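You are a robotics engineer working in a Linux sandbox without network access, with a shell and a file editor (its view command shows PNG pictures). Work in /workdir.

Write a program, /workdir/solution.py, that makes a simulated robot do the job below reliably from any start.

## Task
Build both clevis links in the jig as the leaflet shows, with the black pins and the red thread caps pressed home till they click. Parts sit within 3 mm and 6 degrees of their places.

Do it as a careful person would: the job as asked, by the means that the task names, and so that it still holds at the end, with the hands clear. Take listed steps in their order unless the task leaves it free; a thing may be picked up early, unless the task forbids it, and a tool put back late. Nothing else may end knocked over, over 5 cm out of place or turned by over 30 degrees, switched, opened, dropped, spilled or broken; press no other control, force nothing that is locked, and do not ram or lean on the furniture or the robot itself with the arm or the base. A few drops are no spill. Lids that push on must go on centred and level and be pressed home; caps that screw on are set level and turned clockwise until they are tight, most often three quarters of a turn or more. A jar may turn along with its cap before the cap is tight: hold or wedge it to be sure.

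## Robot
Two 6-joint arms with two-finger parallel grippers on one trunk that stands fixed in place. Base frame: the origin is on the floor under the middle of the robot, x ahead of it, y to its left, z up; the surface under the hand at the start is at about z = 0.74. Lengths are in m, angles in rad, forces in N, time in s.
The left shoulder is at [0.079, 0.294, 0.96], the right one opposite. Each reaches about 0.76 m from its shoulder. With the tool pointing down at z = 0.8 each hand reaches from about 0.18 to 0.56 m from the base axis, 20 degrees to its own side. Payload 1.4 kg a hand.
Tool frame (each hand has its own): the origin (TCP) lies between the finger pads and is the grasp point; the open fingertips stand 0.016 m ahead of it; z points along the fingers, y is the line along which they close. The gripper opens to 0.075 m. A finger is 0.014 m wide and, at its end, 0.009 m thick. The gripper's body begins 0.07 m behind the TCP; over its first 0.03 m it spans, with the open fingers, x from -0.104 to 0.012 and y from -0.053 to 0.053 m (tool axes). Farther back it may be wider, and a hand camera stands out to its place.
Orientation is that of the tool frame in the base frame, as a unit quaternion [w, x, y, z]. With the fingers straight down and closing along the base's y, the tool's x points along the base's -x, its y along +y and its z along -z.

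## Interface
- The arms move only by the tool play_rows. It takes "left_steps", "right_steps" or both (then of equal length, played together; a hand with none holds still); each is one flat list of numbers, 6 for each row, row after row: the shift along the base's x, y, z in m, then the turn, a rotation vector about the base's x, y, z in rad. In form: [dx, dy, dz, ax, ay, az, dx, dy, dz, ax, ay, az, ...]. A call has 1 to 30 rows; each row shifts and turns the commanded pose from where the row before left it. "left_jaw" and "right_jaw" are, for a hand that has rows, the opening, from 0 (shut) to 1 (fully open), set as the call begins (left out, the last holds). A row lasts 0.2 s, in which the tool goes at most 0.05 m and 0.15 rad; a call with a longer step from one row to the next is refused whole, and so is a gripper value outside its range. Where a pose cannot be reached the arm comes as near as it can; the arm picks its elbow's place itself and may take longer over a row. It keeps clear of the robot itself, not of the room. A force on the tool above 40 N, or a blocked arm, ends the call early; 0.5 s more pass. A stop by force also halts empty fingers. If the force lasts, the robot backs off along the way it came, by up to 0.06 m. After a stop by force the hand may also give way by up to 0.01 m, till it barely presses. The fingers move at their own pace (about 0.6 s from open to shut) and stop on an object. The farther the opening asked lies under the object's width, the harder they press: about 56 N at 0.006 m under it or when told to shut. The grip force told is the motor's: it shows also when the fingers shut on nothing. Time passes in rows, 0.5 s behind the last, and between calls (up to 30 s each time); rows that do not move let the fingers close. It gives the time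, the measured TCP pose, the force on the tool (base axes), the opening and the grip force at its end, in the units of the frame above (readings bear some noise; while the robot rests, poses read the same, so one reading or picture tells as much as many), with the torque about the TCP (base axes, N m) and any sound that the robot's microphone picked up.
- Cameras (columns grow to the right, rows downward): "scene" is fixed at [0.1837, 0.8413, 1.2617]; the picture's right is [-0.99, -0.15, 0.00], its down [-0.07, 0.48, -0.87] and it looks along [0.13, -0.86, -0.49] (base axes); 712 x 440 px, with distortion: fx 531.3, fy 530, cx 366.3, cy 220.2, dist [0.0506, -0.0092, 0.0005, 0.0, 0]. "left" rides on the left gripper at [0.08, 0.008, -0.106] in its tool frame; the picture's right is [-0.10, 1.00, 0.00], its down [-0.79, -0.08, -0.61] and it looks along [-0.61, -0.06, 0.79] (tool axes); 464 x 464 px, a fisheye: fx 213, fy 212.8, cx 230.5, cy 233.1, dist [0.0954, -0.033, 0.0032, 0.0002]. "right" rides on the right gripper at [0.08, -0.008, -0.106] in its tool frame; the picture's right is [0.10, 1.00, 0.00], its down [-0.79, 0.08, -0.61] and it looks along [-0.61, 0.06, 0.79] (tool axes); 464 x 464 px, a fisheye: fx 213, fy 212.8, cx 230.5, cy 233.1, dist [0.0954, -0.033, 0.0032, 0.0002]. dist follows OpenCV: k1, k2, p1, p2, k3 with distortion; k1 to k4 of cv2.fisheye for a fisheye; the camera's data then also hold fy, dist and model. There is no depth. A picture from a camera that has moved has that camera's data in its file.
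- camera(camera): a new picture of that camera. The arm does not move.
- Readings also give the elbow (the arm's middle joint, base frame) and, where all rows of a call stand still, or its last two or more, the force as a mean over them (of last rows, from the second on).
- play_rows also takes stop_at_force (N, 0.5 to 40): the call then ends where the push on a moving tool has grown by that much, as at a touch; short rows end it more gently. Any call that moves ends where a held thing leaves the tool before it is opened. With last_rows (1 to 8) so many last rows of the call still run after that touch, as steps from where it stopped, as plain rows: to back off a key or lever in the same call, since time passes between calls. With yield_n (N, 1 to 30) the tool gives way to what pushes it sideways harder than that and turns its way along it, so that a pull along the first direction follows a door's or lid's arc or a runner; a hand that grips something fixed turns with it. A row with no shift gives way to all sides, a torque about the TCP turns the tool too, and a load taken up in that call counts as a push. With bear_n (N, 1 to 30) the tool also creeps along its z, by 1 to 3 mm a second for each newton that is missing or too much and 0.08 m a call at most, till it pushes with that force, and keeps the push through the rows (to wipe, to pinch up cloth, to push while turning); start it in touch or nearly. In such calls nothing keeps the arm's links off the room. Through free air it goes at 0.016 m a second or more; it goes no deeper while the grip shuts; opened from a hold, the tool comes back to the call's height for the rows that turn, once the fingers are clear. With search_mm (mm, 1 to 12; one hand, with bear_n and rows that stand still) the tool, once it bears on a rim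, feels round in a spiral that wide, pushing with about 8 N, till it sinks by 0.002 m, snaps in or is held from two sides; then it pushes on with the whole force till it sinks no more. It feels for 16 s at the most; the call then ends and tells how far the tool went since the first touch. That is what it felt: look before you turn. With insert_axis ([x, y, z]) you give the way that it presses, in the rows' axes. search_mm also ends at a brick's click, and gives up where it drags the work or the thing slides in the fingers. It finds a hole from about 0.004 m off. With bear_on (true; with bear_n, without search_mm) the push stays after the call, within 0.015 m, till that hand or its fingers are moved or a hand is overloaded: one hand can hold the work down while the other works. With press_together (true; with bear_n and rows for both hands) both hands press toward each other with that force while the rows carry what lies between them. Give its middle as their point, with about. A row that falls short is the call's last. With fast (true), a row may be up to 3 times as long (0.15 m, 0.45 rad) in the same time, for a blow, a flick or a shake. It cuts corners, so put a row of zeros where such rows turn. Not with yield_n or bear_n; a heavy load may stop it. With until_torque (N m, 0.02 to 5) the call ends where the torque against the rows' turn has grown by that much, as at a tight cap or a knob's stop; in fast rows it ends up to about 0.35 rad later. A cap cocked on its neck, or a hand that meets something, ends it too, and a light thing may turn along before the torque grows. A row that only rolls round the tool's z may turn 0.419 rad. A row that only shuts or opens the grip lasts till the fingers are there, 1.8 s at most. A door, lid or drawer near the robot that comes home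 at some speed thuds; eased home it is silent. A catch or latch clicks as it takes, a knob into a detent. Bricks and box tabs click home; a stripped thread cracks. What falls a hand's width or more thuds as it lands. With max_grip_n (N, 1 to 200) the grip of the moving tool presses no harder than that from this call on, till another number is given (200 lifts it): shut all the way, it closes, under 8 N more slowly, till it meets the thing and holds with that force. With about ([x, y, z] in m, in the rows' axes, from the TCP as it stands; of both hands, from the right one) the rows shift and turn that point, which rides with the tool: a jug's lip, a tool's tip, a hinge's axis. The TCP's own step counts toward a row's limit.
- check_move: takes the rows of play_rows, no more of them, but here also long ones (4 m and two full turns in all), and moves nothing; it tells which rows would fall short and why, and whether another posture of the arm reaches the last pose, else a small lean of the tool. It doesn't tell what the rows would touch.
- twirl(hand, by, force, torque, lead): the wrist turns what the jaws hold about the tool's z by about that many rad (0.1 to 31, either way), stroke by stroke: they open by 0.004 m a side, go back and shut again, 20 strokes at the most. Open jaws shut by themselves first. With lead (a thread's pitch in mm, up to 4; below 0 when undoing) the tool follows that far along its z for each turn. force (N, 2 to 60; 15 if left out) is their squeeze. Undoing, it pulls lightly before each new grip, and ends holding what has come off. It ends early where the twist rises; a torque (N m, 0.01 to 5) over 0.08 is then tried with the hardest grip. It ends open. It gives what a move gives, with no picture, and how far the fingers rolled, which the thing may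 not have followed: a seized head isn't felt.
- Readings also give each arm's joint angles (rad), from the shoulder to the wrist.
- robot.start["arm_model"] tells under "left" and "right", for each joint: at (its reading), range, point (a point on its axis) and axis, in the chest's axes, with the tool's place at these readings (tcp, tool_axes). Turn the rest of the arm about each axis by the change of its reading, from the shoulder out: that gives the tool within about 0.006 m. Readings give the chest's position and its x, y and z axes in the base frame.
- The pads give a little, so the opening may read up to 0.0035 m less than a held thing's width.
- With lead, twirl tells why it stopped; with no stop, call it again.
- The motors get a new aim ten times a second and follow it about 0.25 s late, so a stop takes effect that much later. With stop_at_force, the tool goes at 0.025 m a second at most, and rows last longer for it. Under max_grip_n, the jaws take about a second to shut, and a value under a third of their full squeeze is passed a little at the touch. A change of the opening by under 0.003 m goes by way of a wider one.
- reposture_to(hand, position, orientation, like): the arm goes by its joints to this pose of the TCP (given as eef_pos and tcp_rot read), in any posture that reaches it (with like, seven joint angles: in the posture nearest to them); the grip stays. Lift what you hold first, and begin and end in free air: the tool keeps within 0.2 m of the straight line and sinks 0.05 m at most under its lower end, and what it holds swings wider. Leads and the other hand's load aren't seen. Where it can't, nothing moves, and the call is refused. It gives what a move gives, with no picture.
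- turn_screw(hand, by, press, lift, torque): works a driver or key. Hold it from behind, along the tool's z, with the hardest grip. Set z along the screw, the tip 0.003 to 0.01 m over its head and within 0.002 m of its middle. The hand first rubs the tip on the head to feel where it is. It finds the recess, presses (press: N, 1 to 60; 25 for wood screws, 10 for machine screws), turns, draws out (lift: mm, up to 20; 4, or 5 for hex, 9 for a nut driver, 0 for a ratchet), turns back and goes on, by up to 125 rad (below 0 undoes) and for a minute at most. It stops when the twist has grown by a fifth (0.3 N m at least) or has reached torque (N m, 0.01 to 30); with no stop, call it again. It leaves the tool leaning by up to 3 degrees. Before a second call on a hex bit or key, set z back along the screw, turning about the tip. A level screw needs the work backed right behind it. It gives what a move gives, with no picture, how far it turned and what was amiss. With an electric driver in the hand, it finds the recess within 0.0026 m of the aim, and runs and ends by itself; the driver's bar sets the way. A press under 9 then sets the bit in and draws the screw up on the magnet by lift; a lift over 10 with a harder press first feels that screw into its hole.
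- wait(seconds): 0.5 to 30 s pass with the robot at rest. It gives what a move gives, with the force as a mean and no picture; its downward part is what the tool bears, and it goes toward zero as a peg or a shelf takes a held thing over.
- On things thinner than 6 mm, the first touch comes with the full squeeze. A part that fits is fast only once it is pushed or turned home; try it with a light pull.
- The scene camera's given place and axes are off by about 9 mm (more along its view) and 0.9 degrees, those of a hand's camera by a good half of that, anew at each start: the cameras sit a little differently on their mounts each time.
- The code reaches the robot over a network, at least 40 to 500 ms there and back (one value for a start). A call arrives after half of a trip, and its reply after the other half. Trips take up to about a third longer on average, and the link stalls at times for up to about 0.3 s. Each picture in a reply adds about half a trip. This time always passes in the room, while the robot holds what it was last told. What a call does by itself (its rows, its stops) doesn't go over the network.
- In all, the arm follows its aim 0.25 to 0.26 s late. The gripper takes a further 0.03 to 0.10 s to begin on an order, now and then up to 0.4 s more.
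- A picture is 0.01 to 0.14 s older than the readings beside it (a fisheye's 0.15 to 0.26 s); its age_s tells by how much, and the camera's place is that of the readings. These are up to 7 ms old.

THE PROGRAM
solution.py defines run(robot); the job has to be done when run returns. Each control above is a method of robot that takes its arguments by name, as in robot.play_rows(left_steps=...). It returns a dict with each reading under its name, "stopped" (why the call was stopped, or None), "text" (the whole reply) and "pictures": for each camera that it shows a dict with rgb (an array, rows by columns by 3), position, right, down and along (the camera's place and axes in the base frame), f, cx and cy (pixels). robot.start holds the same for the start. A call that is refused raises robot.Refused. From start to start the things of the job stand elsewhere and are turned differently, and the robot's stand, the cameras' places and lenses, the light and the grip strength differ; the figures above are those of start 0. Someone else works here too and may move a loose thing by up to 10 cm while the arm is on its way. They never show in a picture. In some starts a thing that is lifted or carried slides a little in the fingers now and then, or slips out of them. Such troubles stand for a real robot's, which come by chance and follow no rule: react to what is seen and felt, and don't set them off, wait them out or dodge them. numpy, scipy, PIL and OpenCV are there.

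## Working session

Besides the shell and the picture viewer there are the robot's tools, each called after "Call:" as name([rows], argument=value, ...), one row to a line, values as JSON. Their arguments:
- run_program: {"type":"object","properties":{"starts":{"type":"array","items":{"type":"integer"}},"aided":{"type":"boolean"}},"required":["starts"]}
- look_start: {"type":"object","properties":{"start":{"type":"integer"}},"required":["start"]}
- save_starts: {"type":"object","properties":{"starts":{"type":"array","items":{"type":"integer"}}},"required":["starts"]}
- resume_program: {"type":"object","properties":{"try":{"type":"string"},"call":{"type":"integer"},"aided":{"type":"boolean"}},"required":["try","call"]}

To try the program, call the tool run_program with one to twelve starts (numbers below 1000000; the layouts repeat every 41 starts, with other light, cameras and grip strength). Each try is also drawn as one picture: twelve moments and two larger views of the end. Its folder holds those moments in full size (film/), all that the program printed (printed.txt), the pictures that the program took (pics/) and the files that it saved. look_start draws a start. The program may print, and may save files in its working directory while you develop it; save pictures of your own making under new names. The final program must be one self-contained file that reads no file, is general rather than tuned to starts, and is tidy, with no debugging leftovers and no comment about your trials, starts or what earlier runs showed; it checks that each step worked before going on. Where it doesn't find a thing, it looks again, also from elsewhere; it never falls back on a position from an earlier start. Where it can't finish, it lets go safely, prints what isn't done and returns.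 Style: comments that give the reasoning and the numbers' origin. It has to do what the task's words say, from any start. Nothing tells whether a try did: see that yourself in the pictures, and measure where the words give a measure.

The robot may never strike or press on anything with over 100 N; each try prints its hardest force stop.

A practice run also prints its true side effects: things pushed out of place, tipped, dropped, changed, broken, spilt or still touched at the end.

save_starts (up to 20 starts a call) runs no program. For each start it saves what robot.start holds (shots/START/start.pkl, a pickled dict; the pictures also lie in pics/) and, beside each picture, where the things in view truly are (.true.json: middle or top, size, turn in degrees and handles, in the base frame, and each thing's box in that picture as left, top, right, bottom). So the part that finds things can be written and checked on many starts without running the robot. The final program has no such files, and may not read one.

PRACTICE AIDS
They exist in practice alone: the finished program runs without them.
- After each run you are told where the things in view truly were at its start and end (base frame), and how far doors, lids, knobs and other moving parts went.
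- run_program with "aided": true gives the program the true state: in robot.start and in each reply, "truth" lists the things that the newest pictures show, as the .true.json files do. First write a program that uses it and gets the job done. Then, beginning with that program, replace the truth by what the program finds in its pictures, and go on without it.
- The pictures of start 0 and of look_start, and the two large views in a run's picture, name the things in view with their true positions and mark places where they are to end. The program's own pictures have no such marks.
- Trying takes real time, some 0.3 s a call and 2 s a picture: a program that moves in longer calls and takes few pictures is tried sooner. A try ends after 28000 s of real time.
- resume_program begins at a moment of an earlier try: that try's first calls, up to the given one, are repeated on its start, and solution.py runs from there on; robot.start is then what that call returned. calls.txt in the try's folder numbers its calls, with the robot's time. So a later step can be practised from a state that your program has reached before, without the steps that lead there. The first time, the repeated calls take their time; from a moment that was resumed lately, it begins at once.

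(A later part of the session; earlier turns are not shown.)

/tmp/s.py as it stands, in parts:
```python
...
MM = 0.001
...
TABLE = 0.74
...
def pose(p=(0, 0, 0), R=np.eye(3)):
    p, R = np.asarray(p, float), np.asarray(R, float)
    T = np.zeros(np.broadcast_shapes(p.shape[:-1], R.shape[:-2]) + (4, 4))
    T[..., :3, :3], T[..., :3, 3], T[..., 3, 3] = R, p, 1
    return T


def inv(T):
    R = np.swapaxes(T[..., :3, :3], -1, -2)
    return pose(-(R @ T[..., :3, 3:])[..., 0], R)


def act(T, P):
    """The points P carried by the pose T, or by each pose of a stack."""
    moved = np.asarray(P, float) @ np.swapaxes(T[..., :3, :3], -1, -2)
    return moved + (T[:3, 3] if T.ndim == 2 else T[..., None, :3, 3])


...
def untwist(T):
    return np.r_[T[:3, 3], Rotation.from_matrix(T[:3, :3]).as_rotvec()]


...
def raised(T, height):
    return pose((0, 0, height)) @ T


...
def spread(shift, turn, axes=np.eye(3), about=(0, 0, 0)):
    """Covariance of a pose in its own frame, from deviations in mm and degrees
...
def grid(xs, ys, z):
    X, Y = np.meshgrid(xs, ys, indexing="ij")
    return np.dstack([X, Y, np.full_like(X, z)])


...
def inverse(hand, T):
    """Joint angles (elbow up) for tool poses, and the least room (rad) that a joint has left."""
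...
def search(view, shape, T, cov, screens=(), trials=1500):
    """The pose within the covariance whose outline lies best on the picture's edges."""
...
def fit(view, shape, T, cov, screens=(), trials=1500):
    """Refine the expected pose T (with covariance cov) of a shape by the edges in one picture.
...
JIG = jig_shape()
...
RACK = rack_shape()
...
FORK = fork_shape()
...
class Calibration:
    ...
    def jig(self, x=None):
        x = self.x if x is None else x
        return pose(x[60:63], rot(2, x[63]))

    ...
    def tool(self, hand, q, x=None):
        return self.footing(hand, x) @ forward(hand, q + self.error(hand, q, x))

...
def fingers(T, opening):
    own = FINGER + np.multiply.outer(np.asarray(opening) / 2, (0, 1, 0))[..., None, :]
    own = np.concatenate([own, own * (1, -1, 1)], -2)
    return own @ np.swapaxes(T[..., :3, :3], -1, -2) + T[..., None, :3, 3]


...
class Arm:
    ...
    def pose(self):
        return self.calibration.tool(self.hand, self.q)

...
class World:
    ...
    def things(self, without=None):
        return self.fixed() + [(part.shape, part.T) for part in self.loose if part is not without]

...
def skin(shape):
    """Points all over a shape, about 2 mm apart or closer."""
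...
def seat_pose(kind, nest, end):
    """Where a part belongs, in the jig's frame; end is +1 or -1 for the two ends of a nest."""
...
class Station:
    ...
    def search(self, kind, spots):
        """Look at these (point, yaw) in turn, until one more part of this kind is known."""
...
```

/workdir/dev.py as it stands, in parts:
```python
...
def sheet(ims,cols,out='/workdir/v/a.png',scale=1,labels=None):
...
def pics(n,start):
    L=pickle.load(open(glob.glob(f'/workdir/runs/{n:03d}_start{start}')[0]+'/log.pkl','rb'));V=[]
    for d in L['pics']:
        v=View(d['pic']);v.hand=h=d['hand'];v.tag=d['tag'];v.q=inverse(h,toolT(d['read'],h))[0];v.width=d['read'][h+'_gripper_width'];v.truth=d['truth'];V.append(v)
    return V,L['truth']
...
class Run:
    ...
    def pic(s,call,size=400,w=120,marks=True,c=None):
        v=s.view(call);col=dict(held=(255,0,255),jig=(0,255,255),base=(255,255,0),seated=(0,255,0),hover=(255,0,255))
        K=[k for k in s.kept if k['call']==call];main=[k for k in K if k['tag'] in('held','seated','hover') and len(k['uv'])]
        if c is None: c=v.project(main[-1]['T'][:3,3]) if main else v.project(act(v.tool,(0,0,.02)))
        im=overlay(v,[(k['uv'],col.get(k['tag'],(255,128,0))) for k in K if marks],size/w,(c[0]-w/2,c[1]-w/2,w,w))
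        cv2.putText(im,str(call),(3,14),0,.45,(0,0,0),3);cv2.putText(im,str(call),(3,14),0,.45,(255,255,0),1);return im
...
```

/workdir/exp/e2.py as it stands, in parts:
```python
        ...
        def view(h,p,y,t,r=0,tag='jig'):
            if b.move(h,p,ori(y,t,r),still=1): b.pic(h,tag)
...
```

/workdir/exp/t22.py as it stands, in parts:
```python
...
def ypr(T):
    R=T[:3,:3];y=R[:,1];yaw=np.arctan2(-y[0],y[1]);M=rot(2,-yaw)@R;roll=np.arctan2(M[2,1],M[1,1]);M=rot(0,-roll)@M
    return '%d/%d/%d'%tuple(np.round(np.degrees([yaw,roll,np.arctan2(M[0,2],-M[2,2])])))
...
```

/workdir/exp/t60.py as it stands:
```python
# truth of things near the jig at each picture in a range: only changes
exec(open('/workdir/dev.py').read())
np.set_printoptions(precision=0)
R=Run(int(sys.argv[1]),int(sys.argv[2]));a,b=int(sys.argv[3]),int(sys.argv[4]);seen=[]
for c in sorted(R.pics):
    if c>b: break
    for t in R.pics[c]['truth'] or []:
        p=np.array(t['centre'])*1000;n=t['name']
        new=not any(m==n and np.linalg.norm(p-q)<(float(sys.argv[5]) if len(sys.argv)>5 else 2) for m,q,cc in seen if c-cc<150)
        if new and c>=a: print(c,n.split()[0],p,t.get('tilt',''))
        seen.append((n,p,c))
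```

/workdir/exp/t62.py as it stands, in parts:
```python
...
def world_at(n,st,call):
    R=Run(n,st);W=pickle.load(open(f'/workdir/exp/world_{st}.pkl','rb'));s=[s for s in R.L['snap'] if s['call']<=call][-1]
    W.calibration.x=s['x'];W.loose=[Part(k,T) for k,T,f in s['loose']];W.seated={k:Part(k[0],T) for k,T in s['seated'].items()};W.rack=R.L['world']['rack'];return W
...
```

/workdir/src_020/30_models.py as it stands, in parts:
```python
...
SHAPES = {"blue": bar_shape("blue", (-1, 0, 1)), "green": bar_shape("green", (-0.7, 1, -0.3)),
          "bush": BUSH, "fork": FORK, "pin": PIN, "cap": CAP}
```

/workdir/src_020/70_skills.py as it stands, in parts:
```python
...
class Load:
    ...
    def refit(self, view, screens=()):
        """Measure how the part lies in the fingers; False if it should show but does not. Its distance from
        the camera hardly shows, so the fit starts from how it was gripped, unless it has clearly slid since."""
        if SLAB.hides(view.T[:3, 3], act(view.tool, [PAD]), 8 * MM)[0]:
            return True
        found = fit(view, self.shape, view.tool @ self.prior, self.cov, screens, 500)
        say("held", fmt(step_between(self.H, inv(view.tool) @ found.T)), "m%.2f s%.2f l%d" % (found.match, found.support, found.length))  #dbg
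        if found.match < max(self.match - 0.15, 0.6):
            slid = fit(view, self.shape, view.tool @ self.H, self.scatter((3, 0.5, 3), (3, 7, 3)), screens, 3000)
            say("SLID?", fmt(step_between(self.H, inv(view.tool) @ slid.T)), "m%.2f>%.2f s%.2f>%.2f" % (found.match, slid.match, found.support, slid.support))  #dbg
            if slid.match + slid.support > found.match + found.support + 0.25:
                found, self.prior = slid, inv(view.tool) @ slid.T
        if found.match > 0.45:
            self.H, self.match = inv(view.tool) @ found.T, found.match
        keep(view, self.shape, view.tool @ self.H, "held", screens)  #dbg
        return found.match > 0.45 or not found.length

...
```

```bash
cd /workdir; export OMP_NUM_THREADS=1; awk '$1>=352 && $1<=368' runs/020_start25/log.txt | grep -E "TEXT|jig" | cut -c1-200; python3 - <<'E'
exec(open('/workdir/dev.py').read())
np.set_printoptions(precision=1)
R=Run(20,25)
for c,tag,k,t in R.L['texts']:
    if 352<=c<=364:
        s=np.array(k.get('right_steps',k.get('left_steps'))).reshape(-1,6)
        print(c,len(s),(s.sum(0)*1000).round(1).tolist(),[l.split(': ')[1] for l in t.split('\n') if l.startswith(('left_eef','left_force','left_joint'))])
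sheet([R.pic(c,400,260) for c in (353,355,359,361,368,378)],3)
E
```

```text
 353  591 jig m0.66 l596 [ 0.36 -0.42 0.22 -0.11 -0.18 0.22] [0.13 0.21 0.34]
 355  594 jig m0.68 l622 [ 0.42 -0.11 -0.12 -0.1 -0.21 0.1 ] [0.12 0.21 0.31]
 357  598 jig m0.69 l626 [ 0.58 0.49 -0.04 -0.04 -0.15 0.18] [0.13 0.21 0.31]
 359  601 jig m0.84 l621 [-1.08 -1.13 -1.3 0.16 -0.03 -0.12] [0.09 0.22 0.36]
 361  605 jig m0.68 l665 [-0.93 -0.26 -0.85 0.05 -0.11 -0.11] [0.13 0.21 0.3 ]
 368  614 jig m0.64 l500 [ 1.3 -0.75 -0.59 0.1 -0.44 0.38] [0.15 0.33 0.39]
352 11 [-75.2, -136.2, 1.3, -25.6, 11.0, -509.6] ['[0.2001, 0.1487, 0.7751]', '[-1.6, -0.7, -0.3]', '[0.513, 0.538, 0.0, 2.22, 0.688, 1.302, 0.464]']
354 11 [3.2, -0.3, -4.8, 11.8, -11.1, 12.7] ['[0.2059, 0.1486, 0.7747]', '[-0.4, -0.9, 1.9]', '[0.503, 0.548, 0.0, 2.201, 0.696, 1.307, 0.466]']
356 11 [-1.4, 1.6, -1.5, 3.7, -4.7, 1.9] ['[0.2055, 0.15, 0.7741]', '[0.9, -0.8, 3.0]', '[0.499, 0.541, 0.0, 2.213, 0.682, 1.309, 0.466]']
358 11 [-1.8, 1.4, -1.1, 15.3, 126.6, -30.6] ['[0.2056, 0.1509, 0.7827]', '[2.1, 0.8, 12.3]', '[0.48, 0.632, 0.0, 2.094, 0.846, 1.276, 0.4]']
360 13 [-3.6, -0.2, -3.4, 11.1, -125.5, 33.7] ['[0.204, 0.148, 0.7729]', '[0.9, 0.9, 7.1]', '[0.513, 0.536, 0.0, 2.224, 0.668, 1.316, 0.489]']
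362 4 [-0.1, 2.3, -4.6, 1.4, 17.0, -5.9] ['[0.2042, 0.1486, 0.7731]', '[-0.3, 0.9, 10.7]', '[0.504, 0.546, 0.0, 2.213, 0.682, 1.307, 0.475]']
363 4 [-2.2, -2.8, -3.0, 3.8, 0.4, -1.1] ['[0.2038, 0.1475, 0.7732]', '[2.2, 3.2, 15.2]', '[0.51, 0.548, 0.0, 2.21, 0.684, 1.307, 0.482]']
364 2 [3.4, -1.3, 8.4, -14.5, -5.7, 7.0] ['[0.204, 0.1477, 0.7742]', '[1.0, 1.3, 7.4]', '[0.508, 0.546, 0.0, 2.21, 0.688, 1.306, 0.48]']
```

View /workdir/v/a.png

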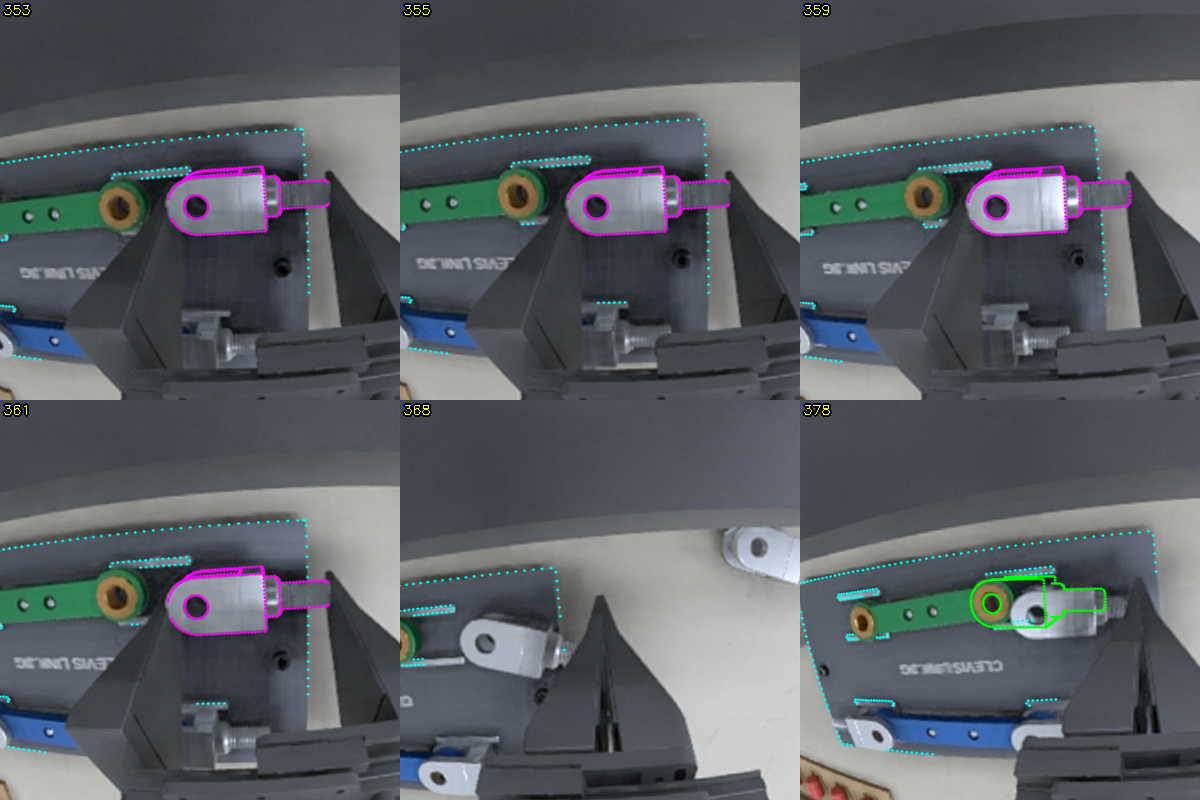

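```bash
cd /workdir; export OMP_NUM_THREADS=1; sed -n 1,40p src/30_models.py | cut -c1-170; python3 - <<'E'
exec(open('/workdir/exp/t62.py').read())
np.set_printoptions(precision=1)
R=Run(20,25);W=world_at(20,25,345)
for c in (353,355,357,359,361):
    k=[k for k in R.kept if k['call']==c];tool=k[-1]['tool'];jig=[x['T'] for x in k if x['tag']=='jig'][0];w=R.pics[c]['read']['left_gripper_width']
    print(c,ypr(tool),(inv(jig)@tool)[:3,3]/MM,w,R.pics[c]['read']['left_force'])
    for seat,p in W.seated.items():
        P=act(inv(tool)@jig@p.T,skin(SHAPES[seat[0]]))/MM;y=np.abs(P[:,1])-w/MM/2;ok=(y>0)&(y<22)&(P[:,2]<16)&(P[:,0]<6)
        if ok.any():
            Q=P[ok];d=(-5-(16-Q[:,2])*.914-Q[:,0])/1.355;j=d.argmin()
            if d[j]<15: print('    ',seat,'gap',d[j].round(1),Q[j],y[ok][j].round(1))
E
```

```text
# ---------------------------------------------------------------- the gripper, the jig and the parts
# All sizes are in mm and were measured from hand camera pictures.

def camera_mount(hand):
    """The camera's place in the tool frame, as the robot's data give it."""
    m = MIRROR[hand]
    axes = np.array([[0, 1, 0], [-0.7918, 0, -0.6108], [-0.6108, 0, 0.7918]]).T
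    return pose((0.08, -0.008 * m, -0.106), rot(2, -5.7 * DEG * m) @ axes)


def finger_outlines(opening):
    """The edges of both fingers that the hand's own camera sees against the table."""
    rim = np.array([(5.7, 21.3, -44), (5.5, 15.7, -30), (6.8, 8.2, -15), (5.4, 6.0, -2), (6, 2.7, 15.5),
                    (6, 0.6, 16), (5.5, 0, 16), (-4, 0, 16), (-5.4, 0, 15), (-16.5, 0.2, 5),
                    (-29.4, 0.9, -10), (-42.7, 1.9, -25)]) + (0, opening / MM / 2, 0)
    shape = Shape()
    for side in (1, -1):
        shape.wire((rim * (1, side, 1))[::side], (0.6, 0, -0.8), -1)
    return shape


def gripper(opening):
    """The fingers and the body as solids, for what they hide from the camera."""
    tip = np.vstack([box((-5, 6), (0, 2.7), (16,)), box((-33, 6.5), (0, 8.4), (-15,))])
    base = np.vstack([box((-33, 6.5), (0, 8.4), (-15,)), box((-60, 6), (0,), (-40,)), box((-60, 6), (24,), (-48,)),
                      box((-70, 12), (-20, 24), (-62,))])
    shape = Shape().piece(box((-104, 12), (-55, 55), (-100, -58)))
    for side in (1, -1):
        for piece in (tip, base):
            shape.piece((piece + (0, opening / MM / 2, 0)) * (1, side, 1))
    return shape


# The slab that carries the arms; from behind its front edge a camera cannot see the table's near end.
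SLAB = Shape().piece(box((-200, 162), (-420, 420), (800, 867)))
SLAB_FOOT = np.array([163.7, 0, 859.8])         # on the lower edge of its front
SLAB_RIM = Shape().wire([SLAB_FOOT + (0, 400, 0), SLAB_FOOT - (0, 400, 0)], UP, -1, gap=3)

load 2.3134264945983887 {'blue': 546, 'green': 540, 'bush': 48, 'fork': 866, 'pin': 67, 'cap': 414}
353 0/-1/-24 [-39.2 111.5  26.3] 0.069 [-1.6, -0.7, -0.3]
     ('green', 'green', 0) gap -7.8 [  5.2 -54.6  15.7] 20.1
     ('bush', 'green', 1) gap -7.9 [  2.7 -56.2  12.7] 21.7
     ('fork', 'blue', 1) gap 15.0 [-62.4 -36.2 -24.6] 1.7
355 1/-1/-24 [-33.9 110.9  26.2] 0.069 [-0.4, -0.9, 1.9]
     ('green', 'green', 0) gap -8.3 [  6.  -52.6  15.7] 18.1
     ('bush', 'green', 1) gap -9.2 [  5.3 -53.3  13.6] 18.8
     ('fork', 'blue', 1) gap 12.7 [-57.2 -34.5 -22.3] 0.0
357 1/-1/-23 [-34.4 111.8  25.3] 0.069 [0.9, -0.8, 3.0]
     ('green', 'green', 0) gap -8.9 [  5.9 -53.4  14.8] 18.9
     ('bush', 'green', 1) gap -9.8 [  5.2 -54.2  12.7] 19.7
     ('fork', 'blue', 1) gap 12.7 [-57.6 -35.3 -22.7] 0.8
359 -1/-1/-31 [-32.7 113.4  36.2] 0.069 [2.1, 0.8, 12.3]
361 1/-1/-23 [-34.9 110.6  24.6] 0.069 [0.9, 0.9, 7.1]
     ('green', 'green', 0) gap -9.8 [  5.8 -54.   13.3] 19.5
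     ('bush', 'green', 1) gap -11.1 [  6.  -53.1  11.6] 18.6
     ('fork', 'blue', 1) gap 12.4 [-57.5 -34.9 -23. ] 0.4
```

```bash
cd /workdir; cat > exp/t63.py <<'E'
import sys,re,glob
for f in sorted(sum([glob.glob(f'runs/{int(r):03d}_start*/log.txt') for r in sys.argv[1:]],[])):
    cur=None
    for l in open(f):
        w=l.split()
        if w[2]=='MOVE':
            m=re.search(r'(-?\d+)/(-?\d+)/(-?\d+) ',l);cur=None
            if m and int(m.group(3))<=-20: cur=[f[5:-8],w[0],re.sub(r"\W","",w[3]),re.search(r' w\d+',l).group(0),m.group(0)]
        elif cur and w[2]=='settle': cur.append(' '.join(l.split('settle')[1].replace('[','').replace(']','|').split()[2:]))
        elif cur and w[2] in('width','TROUBLE'): print(*cur,w[2][0]);cur=None
E
python3 exp/t63.py 17 18 19 20 | sort -t/ -k3 -n | head -50 | cut -c1-140
```

```text
020_start18 486 pin  w17 -110/0/-45  T
020_start18 495 pin  w17 -110/0/-44  2.19| 30.91 -1.42| 30.91 -3.61| 30.91 1.6 | 30.91 w
019_start12 552 pin  w17 -72/0/-38  -3.1 | -2.99| -3.08| -2.79| w
019_start3 572 pin  w17 70/0/-38  -0.05| w
020_start14 339 fork  w24 -60/1/-35  -8.84| 7.08 -6.41| 7.08 -6.41| 7.08 -0.43| 7.08 w
017_start12 577 cap  w16 180/10/-30  -1.3 | -1.38| -1.47| -1.59| w
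019_start7 474 pin  w17 150/0/-30  3.48| 1.8 | -0.11| w
020_start18 277 fork  w70 18/0/-26  -0.49| 4.47 -0.11| 4.47 w
019_start11 429 fork  w70 0/0/-25  -0.42| w
020_start0 377 fork  w70 -3/0/-25  0.17| 4.89 w
020_start0 435 fork  w70 30/0/-25  0.34| 4.62 w
020_start11 332 fork  w70 0/0/-25  0.75| 4.29 -0.56| 4.29 w
020_start14 285 fork  w70 39/-2/-25  -1.65| 3.17 -1.57| 3.17 -1.58| 3.17 w
020_start25 340 fork  w70 29/0/-25  -0.08| 4.64 w
020_start27 260 fork  w70 10/0/-25  -0.46| 4.18 w
020_start38 287 fork  w70 0/0/-25  1.43| 4.73 0.04| 4.73 w
017_start12 426 pin  w17 -41/0/-24  0.98| 0.22| -0.09| w
020_start25 457 fork  w12 -62/24/-21  0.88| 11.38 0.46| 11.38 w
017_start12 158 bush  w20 60/0/-20  1.94| 1.02| -0.36| w
019_start12 175 bush  w20 60/0/-20  0.04| 1.03| w
020_start0 241 bush  w20 -80/0/-20  -12.31| 2.88 -12.56| 2.88 -11.82| 2.88 -11.4 | 2.88 T
020_start11 199 bush  w20 0/0/-20  0.96| 6.07 0.77| 6.07 w
020_start14 185 bush  w20 -50/0/-20  -0.35| 6.05 -0.23| 6.05 w
020_start18 119 bush  w20 40/0/-20  -0.11| 6.09 w
020_start25 234 bush  w20 50/0/-20  0.34| 6.04 0.25| 6.04 -0.05| 6.04 w
020_start27 162 bush  w20 50/0/-20  -0.21| 6.01 w
```

```bash
cd /workdir; export OMP_NUM_THREADS=1; cat >> exp/t62.py <<'E'
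def reading(R,call,hand):
    t=[t for c,_,k,t in R.L['texts'] if c<=call][-1];g=lambda key:np.array(eval([l for l in t.split('\n') if l.startswith(hand+key)][0].split(': ')[1]))
    return inverse(hand,pose(g('_eef_pos'),q2R(g('_tcp_rot'))))[0],float(g('_gripper_width')),g('_force')
def nearest(n,st,call,hand):
    R=Run(n,st);W=world_at(n,st,call);q,w,F=reading(R,call,hand);T=W.calibration.tool(hand,q);print(n,st,call,ypr(T),T[:3,3]/MM,w,F)
    tb=grid(T[0,3]+np.arange(-.15,.15,.002),T[1,3]+np.arange(-.15,.15,.002),TABLE).reshape(-1,3)
    for name,P in [('table',tb)]+[([k for k,s in dict(SHAPES,jig=JIG,rack=RACK).items() if s is sh][0],act(X,skin(sh))) for sh,X in W.things() if np.linalg.norm(X[:3,3]-T[:3,3])<.25]:
        P=act(inv(T),P)/MM;y=np.abs(P[:,1])-w/MM/2;thick=np.interp(-P[:,2],(-16,15,44),(4,9,22))
        ok=(y>-1)&(y<thick+1)&(P[:,2]<5)&(P[:,0]<6)&(P[:,2]>-70)
        if ok.any():
            Q=P[ok];d=(-5-(16-Q[:,2])*1.38-Q[:,0])/1.7;j=d.argmin()
            if d[j]<8: print('    finger',name,'gap to hull',d[j].round(1),Q[j],y[ok][j].round(1))
        d=np.linalg.norm(P-np.clip(P,(-104,-53,-100),(12,53,-68)),axis=1);j=d.argmin()
        if d[j]<15: print('    body',name,d[j].round(1),P[j])
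        d=np.linalg.norm(P[:,None]-fingers(np.eye(4),w)/MM,axis=2).min(1);j=d.argmin()
        if d[j]<4: print('    tip',name,d[j].round(1),P[j])
E
grep -E "settle" runs/020_start14/log.txt | awk '$1>339 && $1<365' | cut -c1-60; grep -E "settle" runs/020_start0/log.txt | awk '$1>241 && $1<260' | cut -c1-60; python3 - <<'E'
exec(open('/workdir/exp/t62.py').read())
np.set_printoptions(precision=1)
for c in (347,349,351,353): nearest(20,14,c,'left')
nearest(20,0,251,'right');nearest(20,0,251,'left')
E
```

```text
 347  640 settle [-0.25 1.21 -8.84] 7.08
 349  643 settle [ 0.02 0.91 -6.41] 7.08
 351  645 settle [ 0.12 0.91 -6.41] 7.08
 353  648 settle [ 0.53 -0.95 -0.43] 7.08
 250  578 settle [ -2.03 -0.11 -12.31] 2.88
 252  583 settle [ -3.38 -2.31 -12.56] 2.88
 254  588 settle [ -2.7 -2.34 -11.82] 2.88
 256  593 settle [ -2.63 -2.37 -11.4 ] 2.88
load 2.6166677474975586 {'blue': 546, 'green': 540, 'bush': 48, 'fork': 866, 'pin': 67, 'cap': 414}
20 14 347 -60/-1/-35 [195.3 304.3 772.4] 0.032 [-0.3 -0.6  0.9]
    tip fork 3.3 [ 2.1 12.7 15.7]
20 14 349 -60/-1/-35 [195.1 304.6 770. ] 0.032 [-0.3  0.2  1.6]
    body fork 14.5 [-114.1  -63.4  -74.2]
    tip fork 3.3 [ 6.  12.7 16.1]
20 14 351 -60/-1/-35 [195.  304.6 770. ] 0.032 [ 0.  -0.3 -0.2]
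    body fork 14.5 [-114.1  -63.3  -74.2]
    tip fork 3.2 [ 5.9 12.8 16. ]
20 14 353 -59/-1/-35 [194.6 306.4 764. ] 0.032 [ 0.1 -0.1  0.8]
    body fork 14.3 [-111.7  -65.1  -80.1]
    tip fork 3.7 [  5.9 -12.4   6.4]
20 0 251 -80/1/-21 [508.7   7.4 774.4] 0.0281 [2.5 0.4 5.7]
    finger rack gap to hull -3.5 [-41.9 -22.6 -15. ] 8.6
20 0 251 5/0/25 [ 287.7  330.3 1081. ] 0.0198 [ 0.3 -0.1  0.7]
```

```bash
cd /workdir; export OMP_NUM_THREADS=1; W=130 ./lb 20 18 | head -24; python3 exp/t60.py 20 18 380 540 3 | tr '\n' ';' | cut -c1-1800; W=130 ./lg 20 18 443 535 ' (carry|hover|jig|lookout|spot|first|rack|held|search) ' | head -60
```

```text
 78 152 MOVE bush green -1 left cost 0.0 w20 [ 0.34 -0.11 0.75] -160/0/0 direct
 79 157 TROUBLE the left arm fell short of a pose
 443 798 MOVE pin blue 1 right cost 4.1 w17 [ 0.64 -0.15 0.76] 50/0/30 direct
 blocked 0 search 1
 476 856 TROUBLE the right arm fell short of a pose
 486 875 MOVE pin blue 1 right cost 2.4 w17 [ 0.66 -0.2 0.76] -110/0/-45 direct
 blocked 0 search 1
 489 886 TROUBLE the right arm fell short of a pose
 495 898 MOVE pin blue 1 right cost 2.2 w17 [ 0.66 -0.2 0.76] -110/0/-44 direct
 blocked 0 search 1
 555 1014 STUCK pin blue 1 -6.97
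 555 1014 NO MOVE pin [pin blue 1] [array[[ 1. 0. -0.01 0.33] [ 0. 1. 0.05 0.16] [ 0.01 -0.05 1. 0.76]]]
 576 1099 MOVE pin blue 1 left cost 1.5 w17 [0.34 0.01 0.77] -40/0/0 direct
 581 1113 MOVE pin blue 1 left cost 1.3 w17 [0.34 0.01 0.78] -50/0/-1 direct
 585 1127 MOVE pin blue 1 left cost 2.3 w17 [0.34 0.01 0.77] -110/0/-10 direct
 blocked 0 search 12
 650 1241 STUCK pin blue 1 17.48
 650 1241 NO MOVE pin [pin blue 1] [array[[ 1. 0. -0.01 0.33] [ 0. 1. 0.05 0.16] [ 0.01 -0.05 1. 0.76]] array[[ 1. 0. -0.03 0.33] 
 blocked 0 search 24
 700 1426 NO MOVE pin [pin blue 1] [array[[ 1. 0. -0.01 0.33] [ 0. 1. 0.05 0.16] [ 0.01 -0.05 1. 0.76]] array[[ 1. 0. -0.02 0.33] 
 blocked 0 search 24
 750 1648 NO MOVE pin [pin blue 1] [array[[ 1. 0. -0.01 0.33] [ 0. 1. 0.05 0.16] [ 0.01 -0.05 1. 0.76]] array[[ 1. 0. -0.02 0.33] 
387 black [519.  85. 783.] 1;389 black [333.  22. 803.] 1;392 black [334.  28. 797.] 1;395 black [334.  44. 800.] 1;397 black [337.  42. 801.] 1;412 black [335.  40. 768.] 0;445 steel [255. 172. 764.] 90;455 black [ 641. -152.  785.] 1;457 black [333. 179. 801.] 1;460 black [338. 179. 797.] 0;463 black [336. 158. 802.] 1;486 blue [382. -25. 756.] 9;486 bronze [428. -64. 747.] 9;486 steel [329.  -7. 766.] 90;486 bronze [337.  14. 766.] 9;486 steel [ 643. -184.  752.] 90;486 black [339.  13. 774.] 11;486 black [ 657. -201.  761.] 0;508 steel [ 641. -181.  752.] 90;508 black [ 654. -201.  776.] 2;510 black [330. 178. 801.] 0;513 black [333. 174. 790.] 0;516 black [335. 159. 794.] 0;529 black [334. 161. 761.] 0;
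 443  798 HOME ('pin', 'green', 1)
 443  798 MOVE ('pin', 'blue', 1) right cost 4.1 w17 [ 0.64 -0.15 0.76] 50/0/30 direct
 450  812 settle [ 2.08 -1.17 3.84] 30.97
 451  815 settle [2.76 0.22 0.83] 30.97
 452  818 settle [1.73 0.7 1.55] 30.97
 453  819 width 16.40 17.40 [-2.2 -0. -0.54 0. -0.12 -0. ]
 457  824 base m0.71 l544 [ 0.07 -0.39 0.16 -0.17 0.06 0.53] blue
 457  824 base m0.80 l385 [-1.86 -0.41 0.03 0.1 0.06 0.5 ] fork
 460  828 base m0.71 l567 [ 0.16 -0.4 0.2 -0.23 0.02 0.64] blue
 460  828 base m0.78 l402 [-1.92 -0.15 0.1 0.2 -0.01 0.27] fork
 460  828 GAUGE gap 1.8 tips 29.9 dip 0.49 [1.94 3.73 1.14]
 463  833 base m0.71 l543 [ 0.07 -0.32 0.13 -0.19 0.08 0.58] blue
 463  833 base m0.77 l356 [-1.9 -0.11 0.05 0.15 -0.03 0.18] fork
 463  833 line_up [ 0.6 -2.61 0.69] [-0.5 0.24 0.07]
 465  837 base m0.71 l541 [ 0.08 -0.36 0.14 -0.22 0.08 0.44] blue
 465  837 base m0.82 l355 [-1.99 -0.25 0.08 0.11 -0.03 0.55] fork
 465  837 line_up [ 1.94 -1.33 1.18] [ 0.12 -0.03 -0.57]
 467  840 base m0.71 l539 [-0.01 -0.33 0.15 -0.19 0.04 0.49] blue
 467  840 base m0.83 l346 [-1.98 -0.03 0.09 0.1 -0.04 0.02] fork
 467  840 line_up [0.9 0.99 0.9 ] [0.19 0.4 0.58]
 469  844 base m0.74 l540 [ 0.07 -0.33 0.15 -0.23 0.04 0.52] blue
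 469  844 base m0.82 l349 [-1.82 -0.21 0.07 0.13 -0.02 0.21] fork
 469  844 line_up [ 1.17 0.19 -1.36] [-0.21 0.12 -0.23]
 470  846 advance [ 0. 0. 23.7] [-0.03 -1.48 22.07] []
 471  847 advance [ 0. 0. 23.7] [-0.85 -0.86 23.82] []
 472  849 advance [ 0. 0. 13.7] [ 0.3 -0.42 14.36] []
 473  851 advance [0. 0. 2.36] [ 0.12 -0.81 3.33] []
 474  852 press 5 [ 0.42 -1.35 -0.24 -0.07 -0.03 -0.06] []
 475  854 press 8 [-0.05 -1.46 -1.02 -0.26 0.08 0.12] []
 476  856 TEXT ["right hand out of reach, approached as far as the arm can: row 4 (row 4: the arm would meet the robot's body; sho
 476  856 TROUBLE the right arm fell short of a pose
 479  863 TEXT ['heard: pop']
 486  875 MOVE ('pin', 'blue', 1) right cost 2.4 w17 [ 0.66 -0.2 0.76] -110/0/-45 direct
 489  886 TEXT ["right hand out of reach, approached as far as the arm can: row 8 (row 8: the arm can't take that pose from this p
 489  886 TROUBLE the right arm fell short of a pose
 495  898 MOVE ('pin', 'blue', 1) right cost 2.2 w17 [ 0.66 -0.2 0.76] -110/0/-44 direct
 502  914 settle [2.85 0.22 2.19] 30.91
 503  917 settle [-0.51 0.01 -1.42] 30.91
 504  920 settle [ 0.44 0.11 -3.61] 30.91
 505  923 settle [-0.81 -0.96 1.6 ] 30.91
 506  924 width 16.50 17.40 [ 0.27 -0. -1.96 -0. 0.19 0. ]
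 510  930 base m0.00 l0 [ 0. 0. 0. -0. -0. -0.] blue
 510  930 base m0.29 l52 [ 0.02 0.38 -0. -0. 0. 0.63] fork
 513  933 base m0.00 l0 [ 0. 0. 0. -0. -0. -0.] blue
 513  933 base m0.30 l80 [-1.3 0.07 -0. 0. -0. 1.1 ] fork
 513  933 GAUGE gap -5.0 tips 23.6 dip 0.99 [-1.9 -0.81 -5.64]
 516  938 base m0.00 l0 [ 0. 0. 0. -0. 0. 0.] blue
 516  938 base m0.22 l164 [-3.23 0.06 0.02 0.01 -0.01 4.16] fork
 516  938 line_up [-0.19 0.21 -0.48] [ 0.7 -0.36 -0.43]
 517  940 advance [ 0. 0. 23.7] [-0.73 2.71 20.4 ] []
 518  942 advance [ 0. 0. 23.7] [-1.9 3.54 17.82] []
 519  943 advance [ 0. 0. 13.7] [-0.61 1.18 12.61] []
 520  945 advance [0 0 2] [-0.1 0.6 0.6] []
 521  947 press 5 [-0.16 -1.06 -2.43 -0.24 -0.36 -0.08] []
 522  948 press 8 [-1.56 -1.25 -3.62 -0.08 0.16 -0.35] []
 523  950 press 11 [-0.62 -1.63 -4.77 -0.37 0.26 -0.18] []
 527  959 PUSH left -120/0/0 29.70
 529  963 base m0.49 l279 [ 0.02 -1.16 -0.13 0.05 0. -0.1 ] blue
 529  963 base m0.36 l294 [ 0.43 -2.97 -0.04 -0.01 0. -1.43] fork
 532  970 settle [ 1.2 -0.85 1.78] 5.00
```

```bash
cd /workdir; grep -h -B1 -A0 "out of reach" runs/0{19,20}_start*/log.txt | grep -v "^--" | cut -c1-260 | sed 's/approached as far as the arm can//' | head -50
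```

```text
 149  257 hover [ 0.1 -0.2 -0.43 -0.02 0.08 0. ] m0.96 s0.70 l127
 151  260 TEXT ["right hand out of reach, : row 3 (row 3: the arm would meet the robot's body; short by 0.004 m and 0.017 rad)"]
 152  261 settle [ 0.63 1.78 -1.51]
 153  262 TEXT ["right hand out of reach, : row 2 (row 2: the arm would meet the robot's body; short by 0.005 m and 0.017 rad)"]
 154  263 settle [ 0.72 0.76 -1.84]
 155  264 TEXT ["right hand out of reach, : row 2 (row 2: the arm would meet the robot's body; short by 0.006 m and 0.017 rad)"]
 340  778 search bush [0.62 0.07 0.74] right ['fork', 'fork', 'pin', 'pin', 'cap', 'cap', 'cap', 'cap', 'fork', 'fork', 'pin', 'pin']
 341  784 TEXT ['right hand out of reach, : row 14 (row 14: the arm would meet the other arm; short by 0.039 m and 0.087 rad)']
 373  893 search bush [0.62 0.07 0.74] right ['fork', 'fork', 'pin', 'pin', 'cap', 'cap', 'cap', 'cap', 'fork', 'fork', 'pin', 'pin']
 374  899 TEXT ['right hand out of reach, : row 14 (row 14: the arm would meet the other arm; short by 0.04 m and 0.087 rad)']
 615 1270 PUSH right 60/0/0 29.70
 616 1276 TEXT ["right hand out of reach, : row 24 (row 24: the arm would meet the robot's body; short by 0.01 m and 0.0 rad)"]
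  67  132 held [-0.23 -0.44 -1.29 0.08 0.65 -0.05] m0.71 s0.57 l839
  69  141 TEXT ["left hand out of reach, : row 5 (row 5: the arm would meet the robot's body; short by 0.019 m and 0.0 rad)"]
  95  197 SLID? [-0.11 0.42 -0.4 -6.21 3.82 -1.48] m0.74>0.79 s0.76>0.74
  96  198 TEXT ["left hand out of reach, : row 2 (row 2: the arm would meet the robot's body; short by 0.007 m and 0.017 rad)"]
  97  198 line_up [ 3.02 0.73 -3.86] [-0.14 -0.49 0. ]
  98  200 TEXT ["left hand out of reach, : row 2 (row 2: the arm would meet the robot's body; short by 0.005 m and 0.017 rad)"]
 101  203 line_up [ 0.3 -1.8 -0.81] [-0.09 0.43 0.18]
 102  204 TEXT ["left hand out of reach, : row 2 (row 2: the arm would meet the robot's body; short by 0.004 m and 0.017 rad)"]
 190  337 hover [ 0.06 0.81 -0.02 0.16 0.07 -0. ] m1.00 s0.81 l119
 192  340 TEXT ["right hand out of reach, : row 3 (row 3: the arm would meet the robot's body; short by 0.005 m and 0.017 rad)"]
 193  342 settle [-1.74 0.02 -0.35] 6.05
 194  343 TEXT ["right hand out of reach, : row 2 (row 2: the arm would meet the robot's body; short by 0.007 m and 0.017 rad)"]
 344  636 hover [-1.45 -0.2 0.27 -0.04 1.2 -0.63] m0.86 s0.65 l376
 346  639 TEXT ["left hand out of reach, : row 2 (row 2: the arm would meet the robot's body; short by 0.005 m and 0.0 rad)"]
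 347  640 TEXT ["left hand out of reach, : row 1 (row 1: the arm would meet the robot's body; short by 0.005 m and 0.0 rad)"]
 347  640 settle [-0.25 1.21 -8.84] 7.08
 348  641 TEXT ["left hand out of reach, : row 1 (row 1: the arm would meet the robot's body; short by 0.008 m and 0.0 rad)"]
 349  643 settle [ 0.02 0.91 -6.41] 7.08
 350  644 TEXT ["left hand out of reach, : row 2 (row 2: the arm would meet the robot's body; short by 0.005 m and 0.017 rad)"]
 351  645 settle [ 0.12 0.91 -6.41] 7.08
 352  646 TEXT ["left hand out of reach, : row 2 (row 2: the arm would meet the robot's body; short by 0.005 m and 0.017 rad)"]
  78  152 lookout -160/0/0 parallax 34 steep 7
  79  157 TEXT ["left hand out of reach, : row 12 (row 12: the arm would meet the robot's body; short by 0.014 m and 0.07 rad)"]
 475  854 press 8 [-0.05 -1.46 -1.02 -0.26 0.08 0.12] []
 476  856 TEXT ["right hand out of reach, : row 4 (row 4: the arm would meet the robot's body; short by 0.016 m and 0.052 rad)"]
 488  882 first [ 0.36 -3.9 0.01 -0.6 0.62 -0. ] True
 489  886 TEXT ["right hand out of reach, : row 8 (row 8: the arm can't take that pose from this posture; short by 0.006 m and 0.035 rad)"]
  70  133 held [ 0.11 -0.11 0.1 2.98 1.04 0.17] m0.79 s0.72 l825
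  71  135 TEXT ["left hand out of reach, : row 2 (row 2: the arm would meet the robot's body; short by 0.005 m and 0.017 rad)"]
  72  135 line_up [ 3.11 0.7 -3.98] [0.25 0.16 0.08]
  73  136 TEXT ["left hand out of reach, : row 2 (row 2: the arm would meet the robot's body; short by 0.004 m and 0.0 rad)"]
  74  136 line_up [-0.88 -0.42 -2.02] [ 0.12 -0.75 0.03]
  75  138 TEXT ["left hand out of reach, : row 2 (row 2: the arm would meet the robot's body; short by 0.01 m and 0.017 rad)"]
  76  138 line_up [ 0.68 1.74 -0.94] [0.76 0.28 0.03]
  77  139 TEXT ["left hand out of reach, : row 2 (row 2: the arm would meet the robot's body; short by 0.003 m and 0.0 rad)"]
  80  142 advance [ 2.29 1.35 13.3 ] [ 3.63 1.62 14.11] []
  81  143 TEXT ["left hand out of reach, : row 2 (row 2: the arm would meet the robot's body; short by 0.005 m and 0.017 rad)"]
  82  143 line_up [ 1.41 -0.09 -1.44] [ 0.16 -0.46 0.05]
```

```bash
cd /workdir; export OMP_NUM_THREADS=1; cat > exp/t64.py <<'E'
# the fork as seen in the picture before a push
exec(open('/workdir/exp/t62.py').read())
np.set_printoptions(precision=1)
for st in map(int,sys.argv[2:]):
    R=Run(int(sys.argv[1]),st);seat=None
    for l in open(R.dir+'/log.txt'):
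        w=l.split()
        if w[2]=='MOVE': seat=eval(l[l.index('('):l.index(')')+1])
        if w[2]=='PUSH' and seat[0]=='fork':
            c=min(k for k in R.pics if k>int(w[0]));v=R.view(c);jig=[x['T'] for x in R.kept if x['call']==c and x['tag']=='jig'][0];s=[s for s in R.L['snap'] if s['call']<=c][-1]
            tg=jig@seat_pose(*seat);others=[(SHAPES[k[0]],raised(jig@T,-2*MM),0) for k,T in s['seated'].items()];left=float(w[-1])
            fits=[fit(v,FORK if 'FORK' in globals() else SHAPES['fork'],tg@pose((far*MM,0,0)),spread((3,1,.4),(1,.5,1.5)),others,600) for far in np.arange(0,left+3,8)]
            f=max(fits,key=lambda f:f.match+f.support);x=fmt(untwist(inv(tg)@f.T))
            g=fit(v,SHAPES['fork'],tg@pose((left*MM,0,0)),spread((4,3,.4),(1,.5,5)),others,2000);y=fmt(untwist(inv(tg)@g.T))
            tr=[np.array(t['centre']) for t in v.truth if 'steel' in t['name']];j0=np.array([[.245,.295,.345,.395][np.abs(np.array([.245,.295,.345,.395])-jig[0,3]).argmin()],jig[1,3],.752])
            d=min((act(inv(pose(j0)@seat_pose(*seat)),t)/MM-(22.6,0,0) for t in tr),key=lambda d:np.linalg.norm(d*(.3,1,1)))
            print(st,c,seat[1][0],seat[2],w[4],'left %.0f'%left,'m%.2f s%.2f l%d'%(f.match,f.support,f.length),x[[0,1,5]],'| m%.2f s%.2f'%(g.match,g.support),y[[0,1,5]],'true',d[:2])
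E
(python3 exp/t64.py 20 0 11 14 18 > /tmp/a & python3 exp/t64.py 20 25 27 34 38 > /tmp/b; wait); cat /tmp/a /tmp/b | grep -v load | cut -c1-150; grep -h -A1 "SEATED" runs/020_start*/log.txt | grep -B1 "HOME ('fork" | grep SEATED | awk '{print $4,$5}' | sort | awk 'NR<6'
```

```text
0 335 b 1 0/0/0 left 28 m0.80 s0.64 l444 [29.5 -0.2 -0.4] | m0.80 s0.64 [29.5 -0.2 -0.4] true [28.5  0. ]
0 367 b -1 0/0/0 left 28 m0.71 s0.67 l465 [28.2  0.7  0.5] | m0.71 s0.67 [28.2  0.7  0.5] true [30.7  1. ]
0 405 g 1 0/0/-25 left 42 m0.77 s0.71 l406 [41.6 -2.7 -5.5] | m0.76 s0.71 [41.6 -2.7 -5.6] true [40.4 -5. ]
0 463 g -1 0/0/-25 left 47 m0.62 s0.57 l396 [ 3.8  0.2 -3.1] | m0.73 s0.72 [ 48.3 -11.1   2.5] true [ 50.4 -10. ]
0 475 g -1 0/0/-25 left 47 m0.58 s0.56 l384 [ 4.4 -0.5 -3.4] | m0.52 s0.41 [44.1 -7.1  0.9] true [43.4  4. ]
0 516 g -1 0/0/-25 left 28 m0.80 s0.71 l318 [27.3 -0.5 -2.8] | m0.73 s0.68 [27.4 -0.5 -2.9] true [29.5 -1. ]
11 285 b -1 0/0/0 left 31 m0.70 s0.64 l454 [30.4  0.4 -2.6] | m0.70 s0.64 [30.5  0.4 -2.7] true [30.5 -1. ]
11 322 b 1 0/0/0 left 28 m0.85 s0.64 l426 [26.8 -0.1 -0.9] | m0.85 s0.64 [26.8 -0.1 -1. ] true [28.8  0. ]
11 362 g 1 0/0/-25 left 41 m0.57 s0.46 l364 [ 6.4  0.5 -1.3] | m0.68 s0.70 [44.3 -9.6  4.1] true [45.7 -6. ]
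11 374 g 1 0/0/-25 left 41 m0.50 s0.41 l358 [6.8 0.3 0.4] | m0.36 s0.28 [23.1  4.2  1.2] true [  1.7 -20. ]
11 415 g -1 0/0/-25 left 32 m0.63 s0.71 l407 [32.8  0.3 -4. ] | m0.67 s0.70 [32.8  0.  -3.8] true [32.2 -2. ]
11 454 g 1 0/0/-25 left 27 m0.72 s0.75 l375 [27.4 -0.9  0.2] | m0.79 s0.75 [27.6 -1.2  0.6] true [28.7  0. ]
14 238 b 1 0/0/0 left 28 m0.79 s0.66 l425 [28.1 -0.5 -0.6] | m0.79 s0.66 [28.1 -0.5 -0.6] true [29.8  0. ]
14 275 b -1 0/0/0 left 30 m0.71 s0.66 l453 [28.4  0.3 -2.3] | m0.70 s0.66 [28.5  0.3 -2.4] true [29. -1.]
14 317 g 1 0/0/-25 left 41 m0.60 s0.48 l374 [7.2 0.3 0.6] | m0.48 s0.47 [ 51.3  -6.1 -11.6] true [ 59.9 -12. ]
14 329 g 1 0/0/-25 left 41 m0.64 s0.46 l363 [ 6.4  0.8 -0. ] | m0.69 s0.59 [28.4 -7.8  3.1] true [26.9 -6. ]
14 394 g -1 0/0/-25 left 29 m0.72 s0.69 l408 [26.3 -0.9 -0.8] | m0.73 s0.68 [26.4 -0.9 -0.8] true [26.9  0. ]
18 233 b 1 0/0/0 left 28 m0.80 s0.65 l427 [26.2 -0.  -0.5] | m0.80 s0.65 [26.3  0.  -0.6] true [27.8 -0. ]
18 269 g -1 0/0/0 left 29 m0.81 s0.69 l446 [28.   0.5 -0.1] | m0.81 s0.69 [28.   0.6 -0.2] true [28.3  0. ]
18 307 g 1 0/0/-10 left 42 m0.88 s0.64 l425 [42.3  1.6 -1.8] | m0.88 s0.64 [42.3  1.6 -1.9] true [43.2  1. ]
18 341 b -1 0/0/0 left 27 m0.75 s0.67 l442 [27.6  0.5 -1.3] | m0.76 s0.68 [27.7  0.6 -1.5] true [28.4 -1. ]
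25 295 b 1 0/0/0 left 28 m0.79 s0.62 l437 [30.3 -0.4 -0.7] | m0.79 s0.62 [30.3 -0.4 -0.8] true [30.8  0. ]
25 332 b -1 0/0/0 left 32 m0.76 s0.64 l443 [30.8  0.5  0.3] | m0.77 s0.64 [30.8  0.4  0.3] true [31.5  0. ]
25 368 g 1 0/0/-25 left 40 m0.57 s0.46 l378 [15.1  0.5  0.8] | m0.39 s0.35 [34.2  0.9 -8.8] true [55.4 -8. ]
25 380 g 1 0/0/-25 left 40 m0.56 s0.44 l357 [ 4.5  0.9 -1.5] | m0.72 s0.62 [26.  -6.4 -1.9] true [25.4 -6. ]
25 425 g 1 0/0/-25 left 43 m0.52 s0.37 l394 [9.9 0.4 0.6] | m0.55 s0.49 [51.9 13.7  8.2] true [21.4 -9. ]
25 439 g 1 0/0/-25 left 43 m0.51 s0.42 l361 [4.9 1.3 0.8] | m0.37 s0.32 [29.6  2.1 -0.1] true [ -3.6 -20. ]
25 512 g 1 0/0/-25 left 29 m0.81 s0.73 l396 [29.4  0.2  3.2] | m0.81 s0.74 [29.5  0.1  3.4] true [29.  2.]
27 217 b -1 0/0/0 left 30 m0.74 s0.65 l439 [29.1  0.7 -1.6] | m0.73 s0.65 [29.2  0.7 -1.8] true [31.  0.]
27 252 b 1 0/0/0 left 30 m0.83 s0.62 l416 [31.1  0.  -0.5] | m0.82 s0.62 [31.1  0.1 -0.5] true [31.3  0. ]
27 288 g 1 0/0/-25 left 42 m0.79 s0.69 l357 [44.4 -3.1 -2.3] | m0.79 s0.69 [44.4 -3.1 -2.3] true [43.4 -4. ]
27 329 g -1 0/0/-25 left 29 m0.81 s0.76 l383 [25.5  1.5 -5.3] | m0.80 s0.76 [25.6  1.6 -5.6] true [27.9 -2. ]
34 232 g -1 0/0/-10 left 28 m0.76 s0.68 l456 [26.5  0.1 -0.3] | m0.76 s0.68 [26.6  0.1 -0.3] true [24.3  0. ]
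34 265 b 1 0/0/0 left 29 m0.86 s0.63 l457 [29.2 -0.4 -1.4] | m0.86 s0.63 [29.2 -0.4 -1.5] true [32.4 -1. ]
34 298 g 1 0/0/-10 left 28 m0.86 s0.64 l449 [30.2 -0.3 -0.3] | m0.85 s0.64 [30.3 -0.3 -0.3] true [33.3  0. ]
34 337 b -1 0/0/0 left 31 m0.70 s0.66 l458 [30.4  0.6  2.9] | m0.70 s0.66 [30.4  0.6  3. ] true [28.7  2. ]
38 226 b 1 0/0/0 left 32 m0.81 s0.60 l434 [32.7 -0.2 -0.7] | m0.81 s0.60 [32.8 -0.2 -0.7] true [34.5  0. ]
38 265 b -1 0/0/0 left 28 m0.74 s0.66 l434 [26.5  0.6 -0.2] | m0.73 s0.66 [26.5  0.7 -0.2] true [25.7  0. ]
38 277 b -1 -1/0/0 left 28 m0.79 s0.67 l426 [17.2  0.7  0. ] | m0.77 s0.67 [17.3  0.7 -0. ] true [16.4  0. ]
38 317 g 1 0/0/-25 left 41 m0.47 s0.45 l365 [ 8.  -0.   0.3] | m0.79 s0.68 [ 41.6  -3.1 -14.2] true [43.1 -8. ]
m0.57 s0.39
m0.67 s0.78
m0.70 s0.77
m0.74 s0.66
m0.75 s0.66
```

```bash
cd /workdir; for k in blue green bush fork; do echo $k $(grep -h -A1 "SEATED" runs/0{19,20}_start*/log.txt | grep -B1 "HOME ('$k" | grep SEATED | awk '{printf "%.2f(%s,%s)\n", substr($4,2)+substr($5,2),$4,$6}' | sort | awk 'NR<8'); done; W=120 ./lg 20 38 255 290 ' (carry|hover|jig|lookout|spot|first|rack|held|search|settle|width) '
```

```text
blue 1.60(m0.86,l585) 1.63(m0.89,l497) 1.67(m0.88,l564) 1.74(m0.89,l659) 1.74(m0.90,l663) 1.77(m0.95,l686) 1.77(m0.97,l641)
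green 1.45(m0.84,l891) 1.50(m0.83,l592) 1.52(m0.84,l680) 1.55(m0.79,l766) 1.55(m0.87,l848) 1.58(m0.90,l920) 1.62(m0.91,l606)
bush 1.45(m0.78,l120) 1.55(m0.83,l122) 1.55(m0.87,l113) 1.56(m0.89,l118) 1.58(m0.86,l118) 1.59(m0.84,l121) 1.59(m0.87,l121)
fork 0.96(m0.57,l402) 1.31(m0.76,l434) 1.33(m0.73,l446) 1.38(m0.73,l440) 1.38(m0.74,l451) 1.39(m0.75,l434) 1.40(m0.74,l416)
 255  468 line_up [-1.58 0.05 -2.85] [0.26 0.42 0.03]
 257  472 line_up [-0.95 -1.11 0.34] [-0.07 0.34 -0.03]
 258  473 advance [43 0 0] [45.38 0.72 1.3 ] []
 259  475 advance [28 0 0] [27.52 1.31 -1.41] []
 260  476 advance [27.52 0. -2. ] [28.52 0.43 -1.43] []
 263  480 PUSH left 0/0/0 27.52
 272  501 press 2 [ 1.03 -17.02 -4.61 -3.75 -0.65 0.23] []
 273  502 felt 20.96
 275  504 SEATED m0.73 s0.65 l457 [13.86 0.6 -0.23 0.13 0.55 0.59] [1.01 1.37 1.35 1.36]
 275  504 PUSH left -1/0/0 27.52
 284  524 press 2 [-0.97 1.67 -1.79 0.23 0.1 0.05] []
 285  525 felt 0.87
 287  527 SEATED m0.81 s0.62 l422 [-3.27 0.09 -0.07 -0.47 0.54 0.77] [1.43 1.43 0.87 0.68]
 287  527 HOME ('fork', 'blue', -1)
 287  527 MOVE ('fork', 'green', 1) left cost 1.7 w70 [0.26 0.24 0.75] 0/0/-25 direct
```

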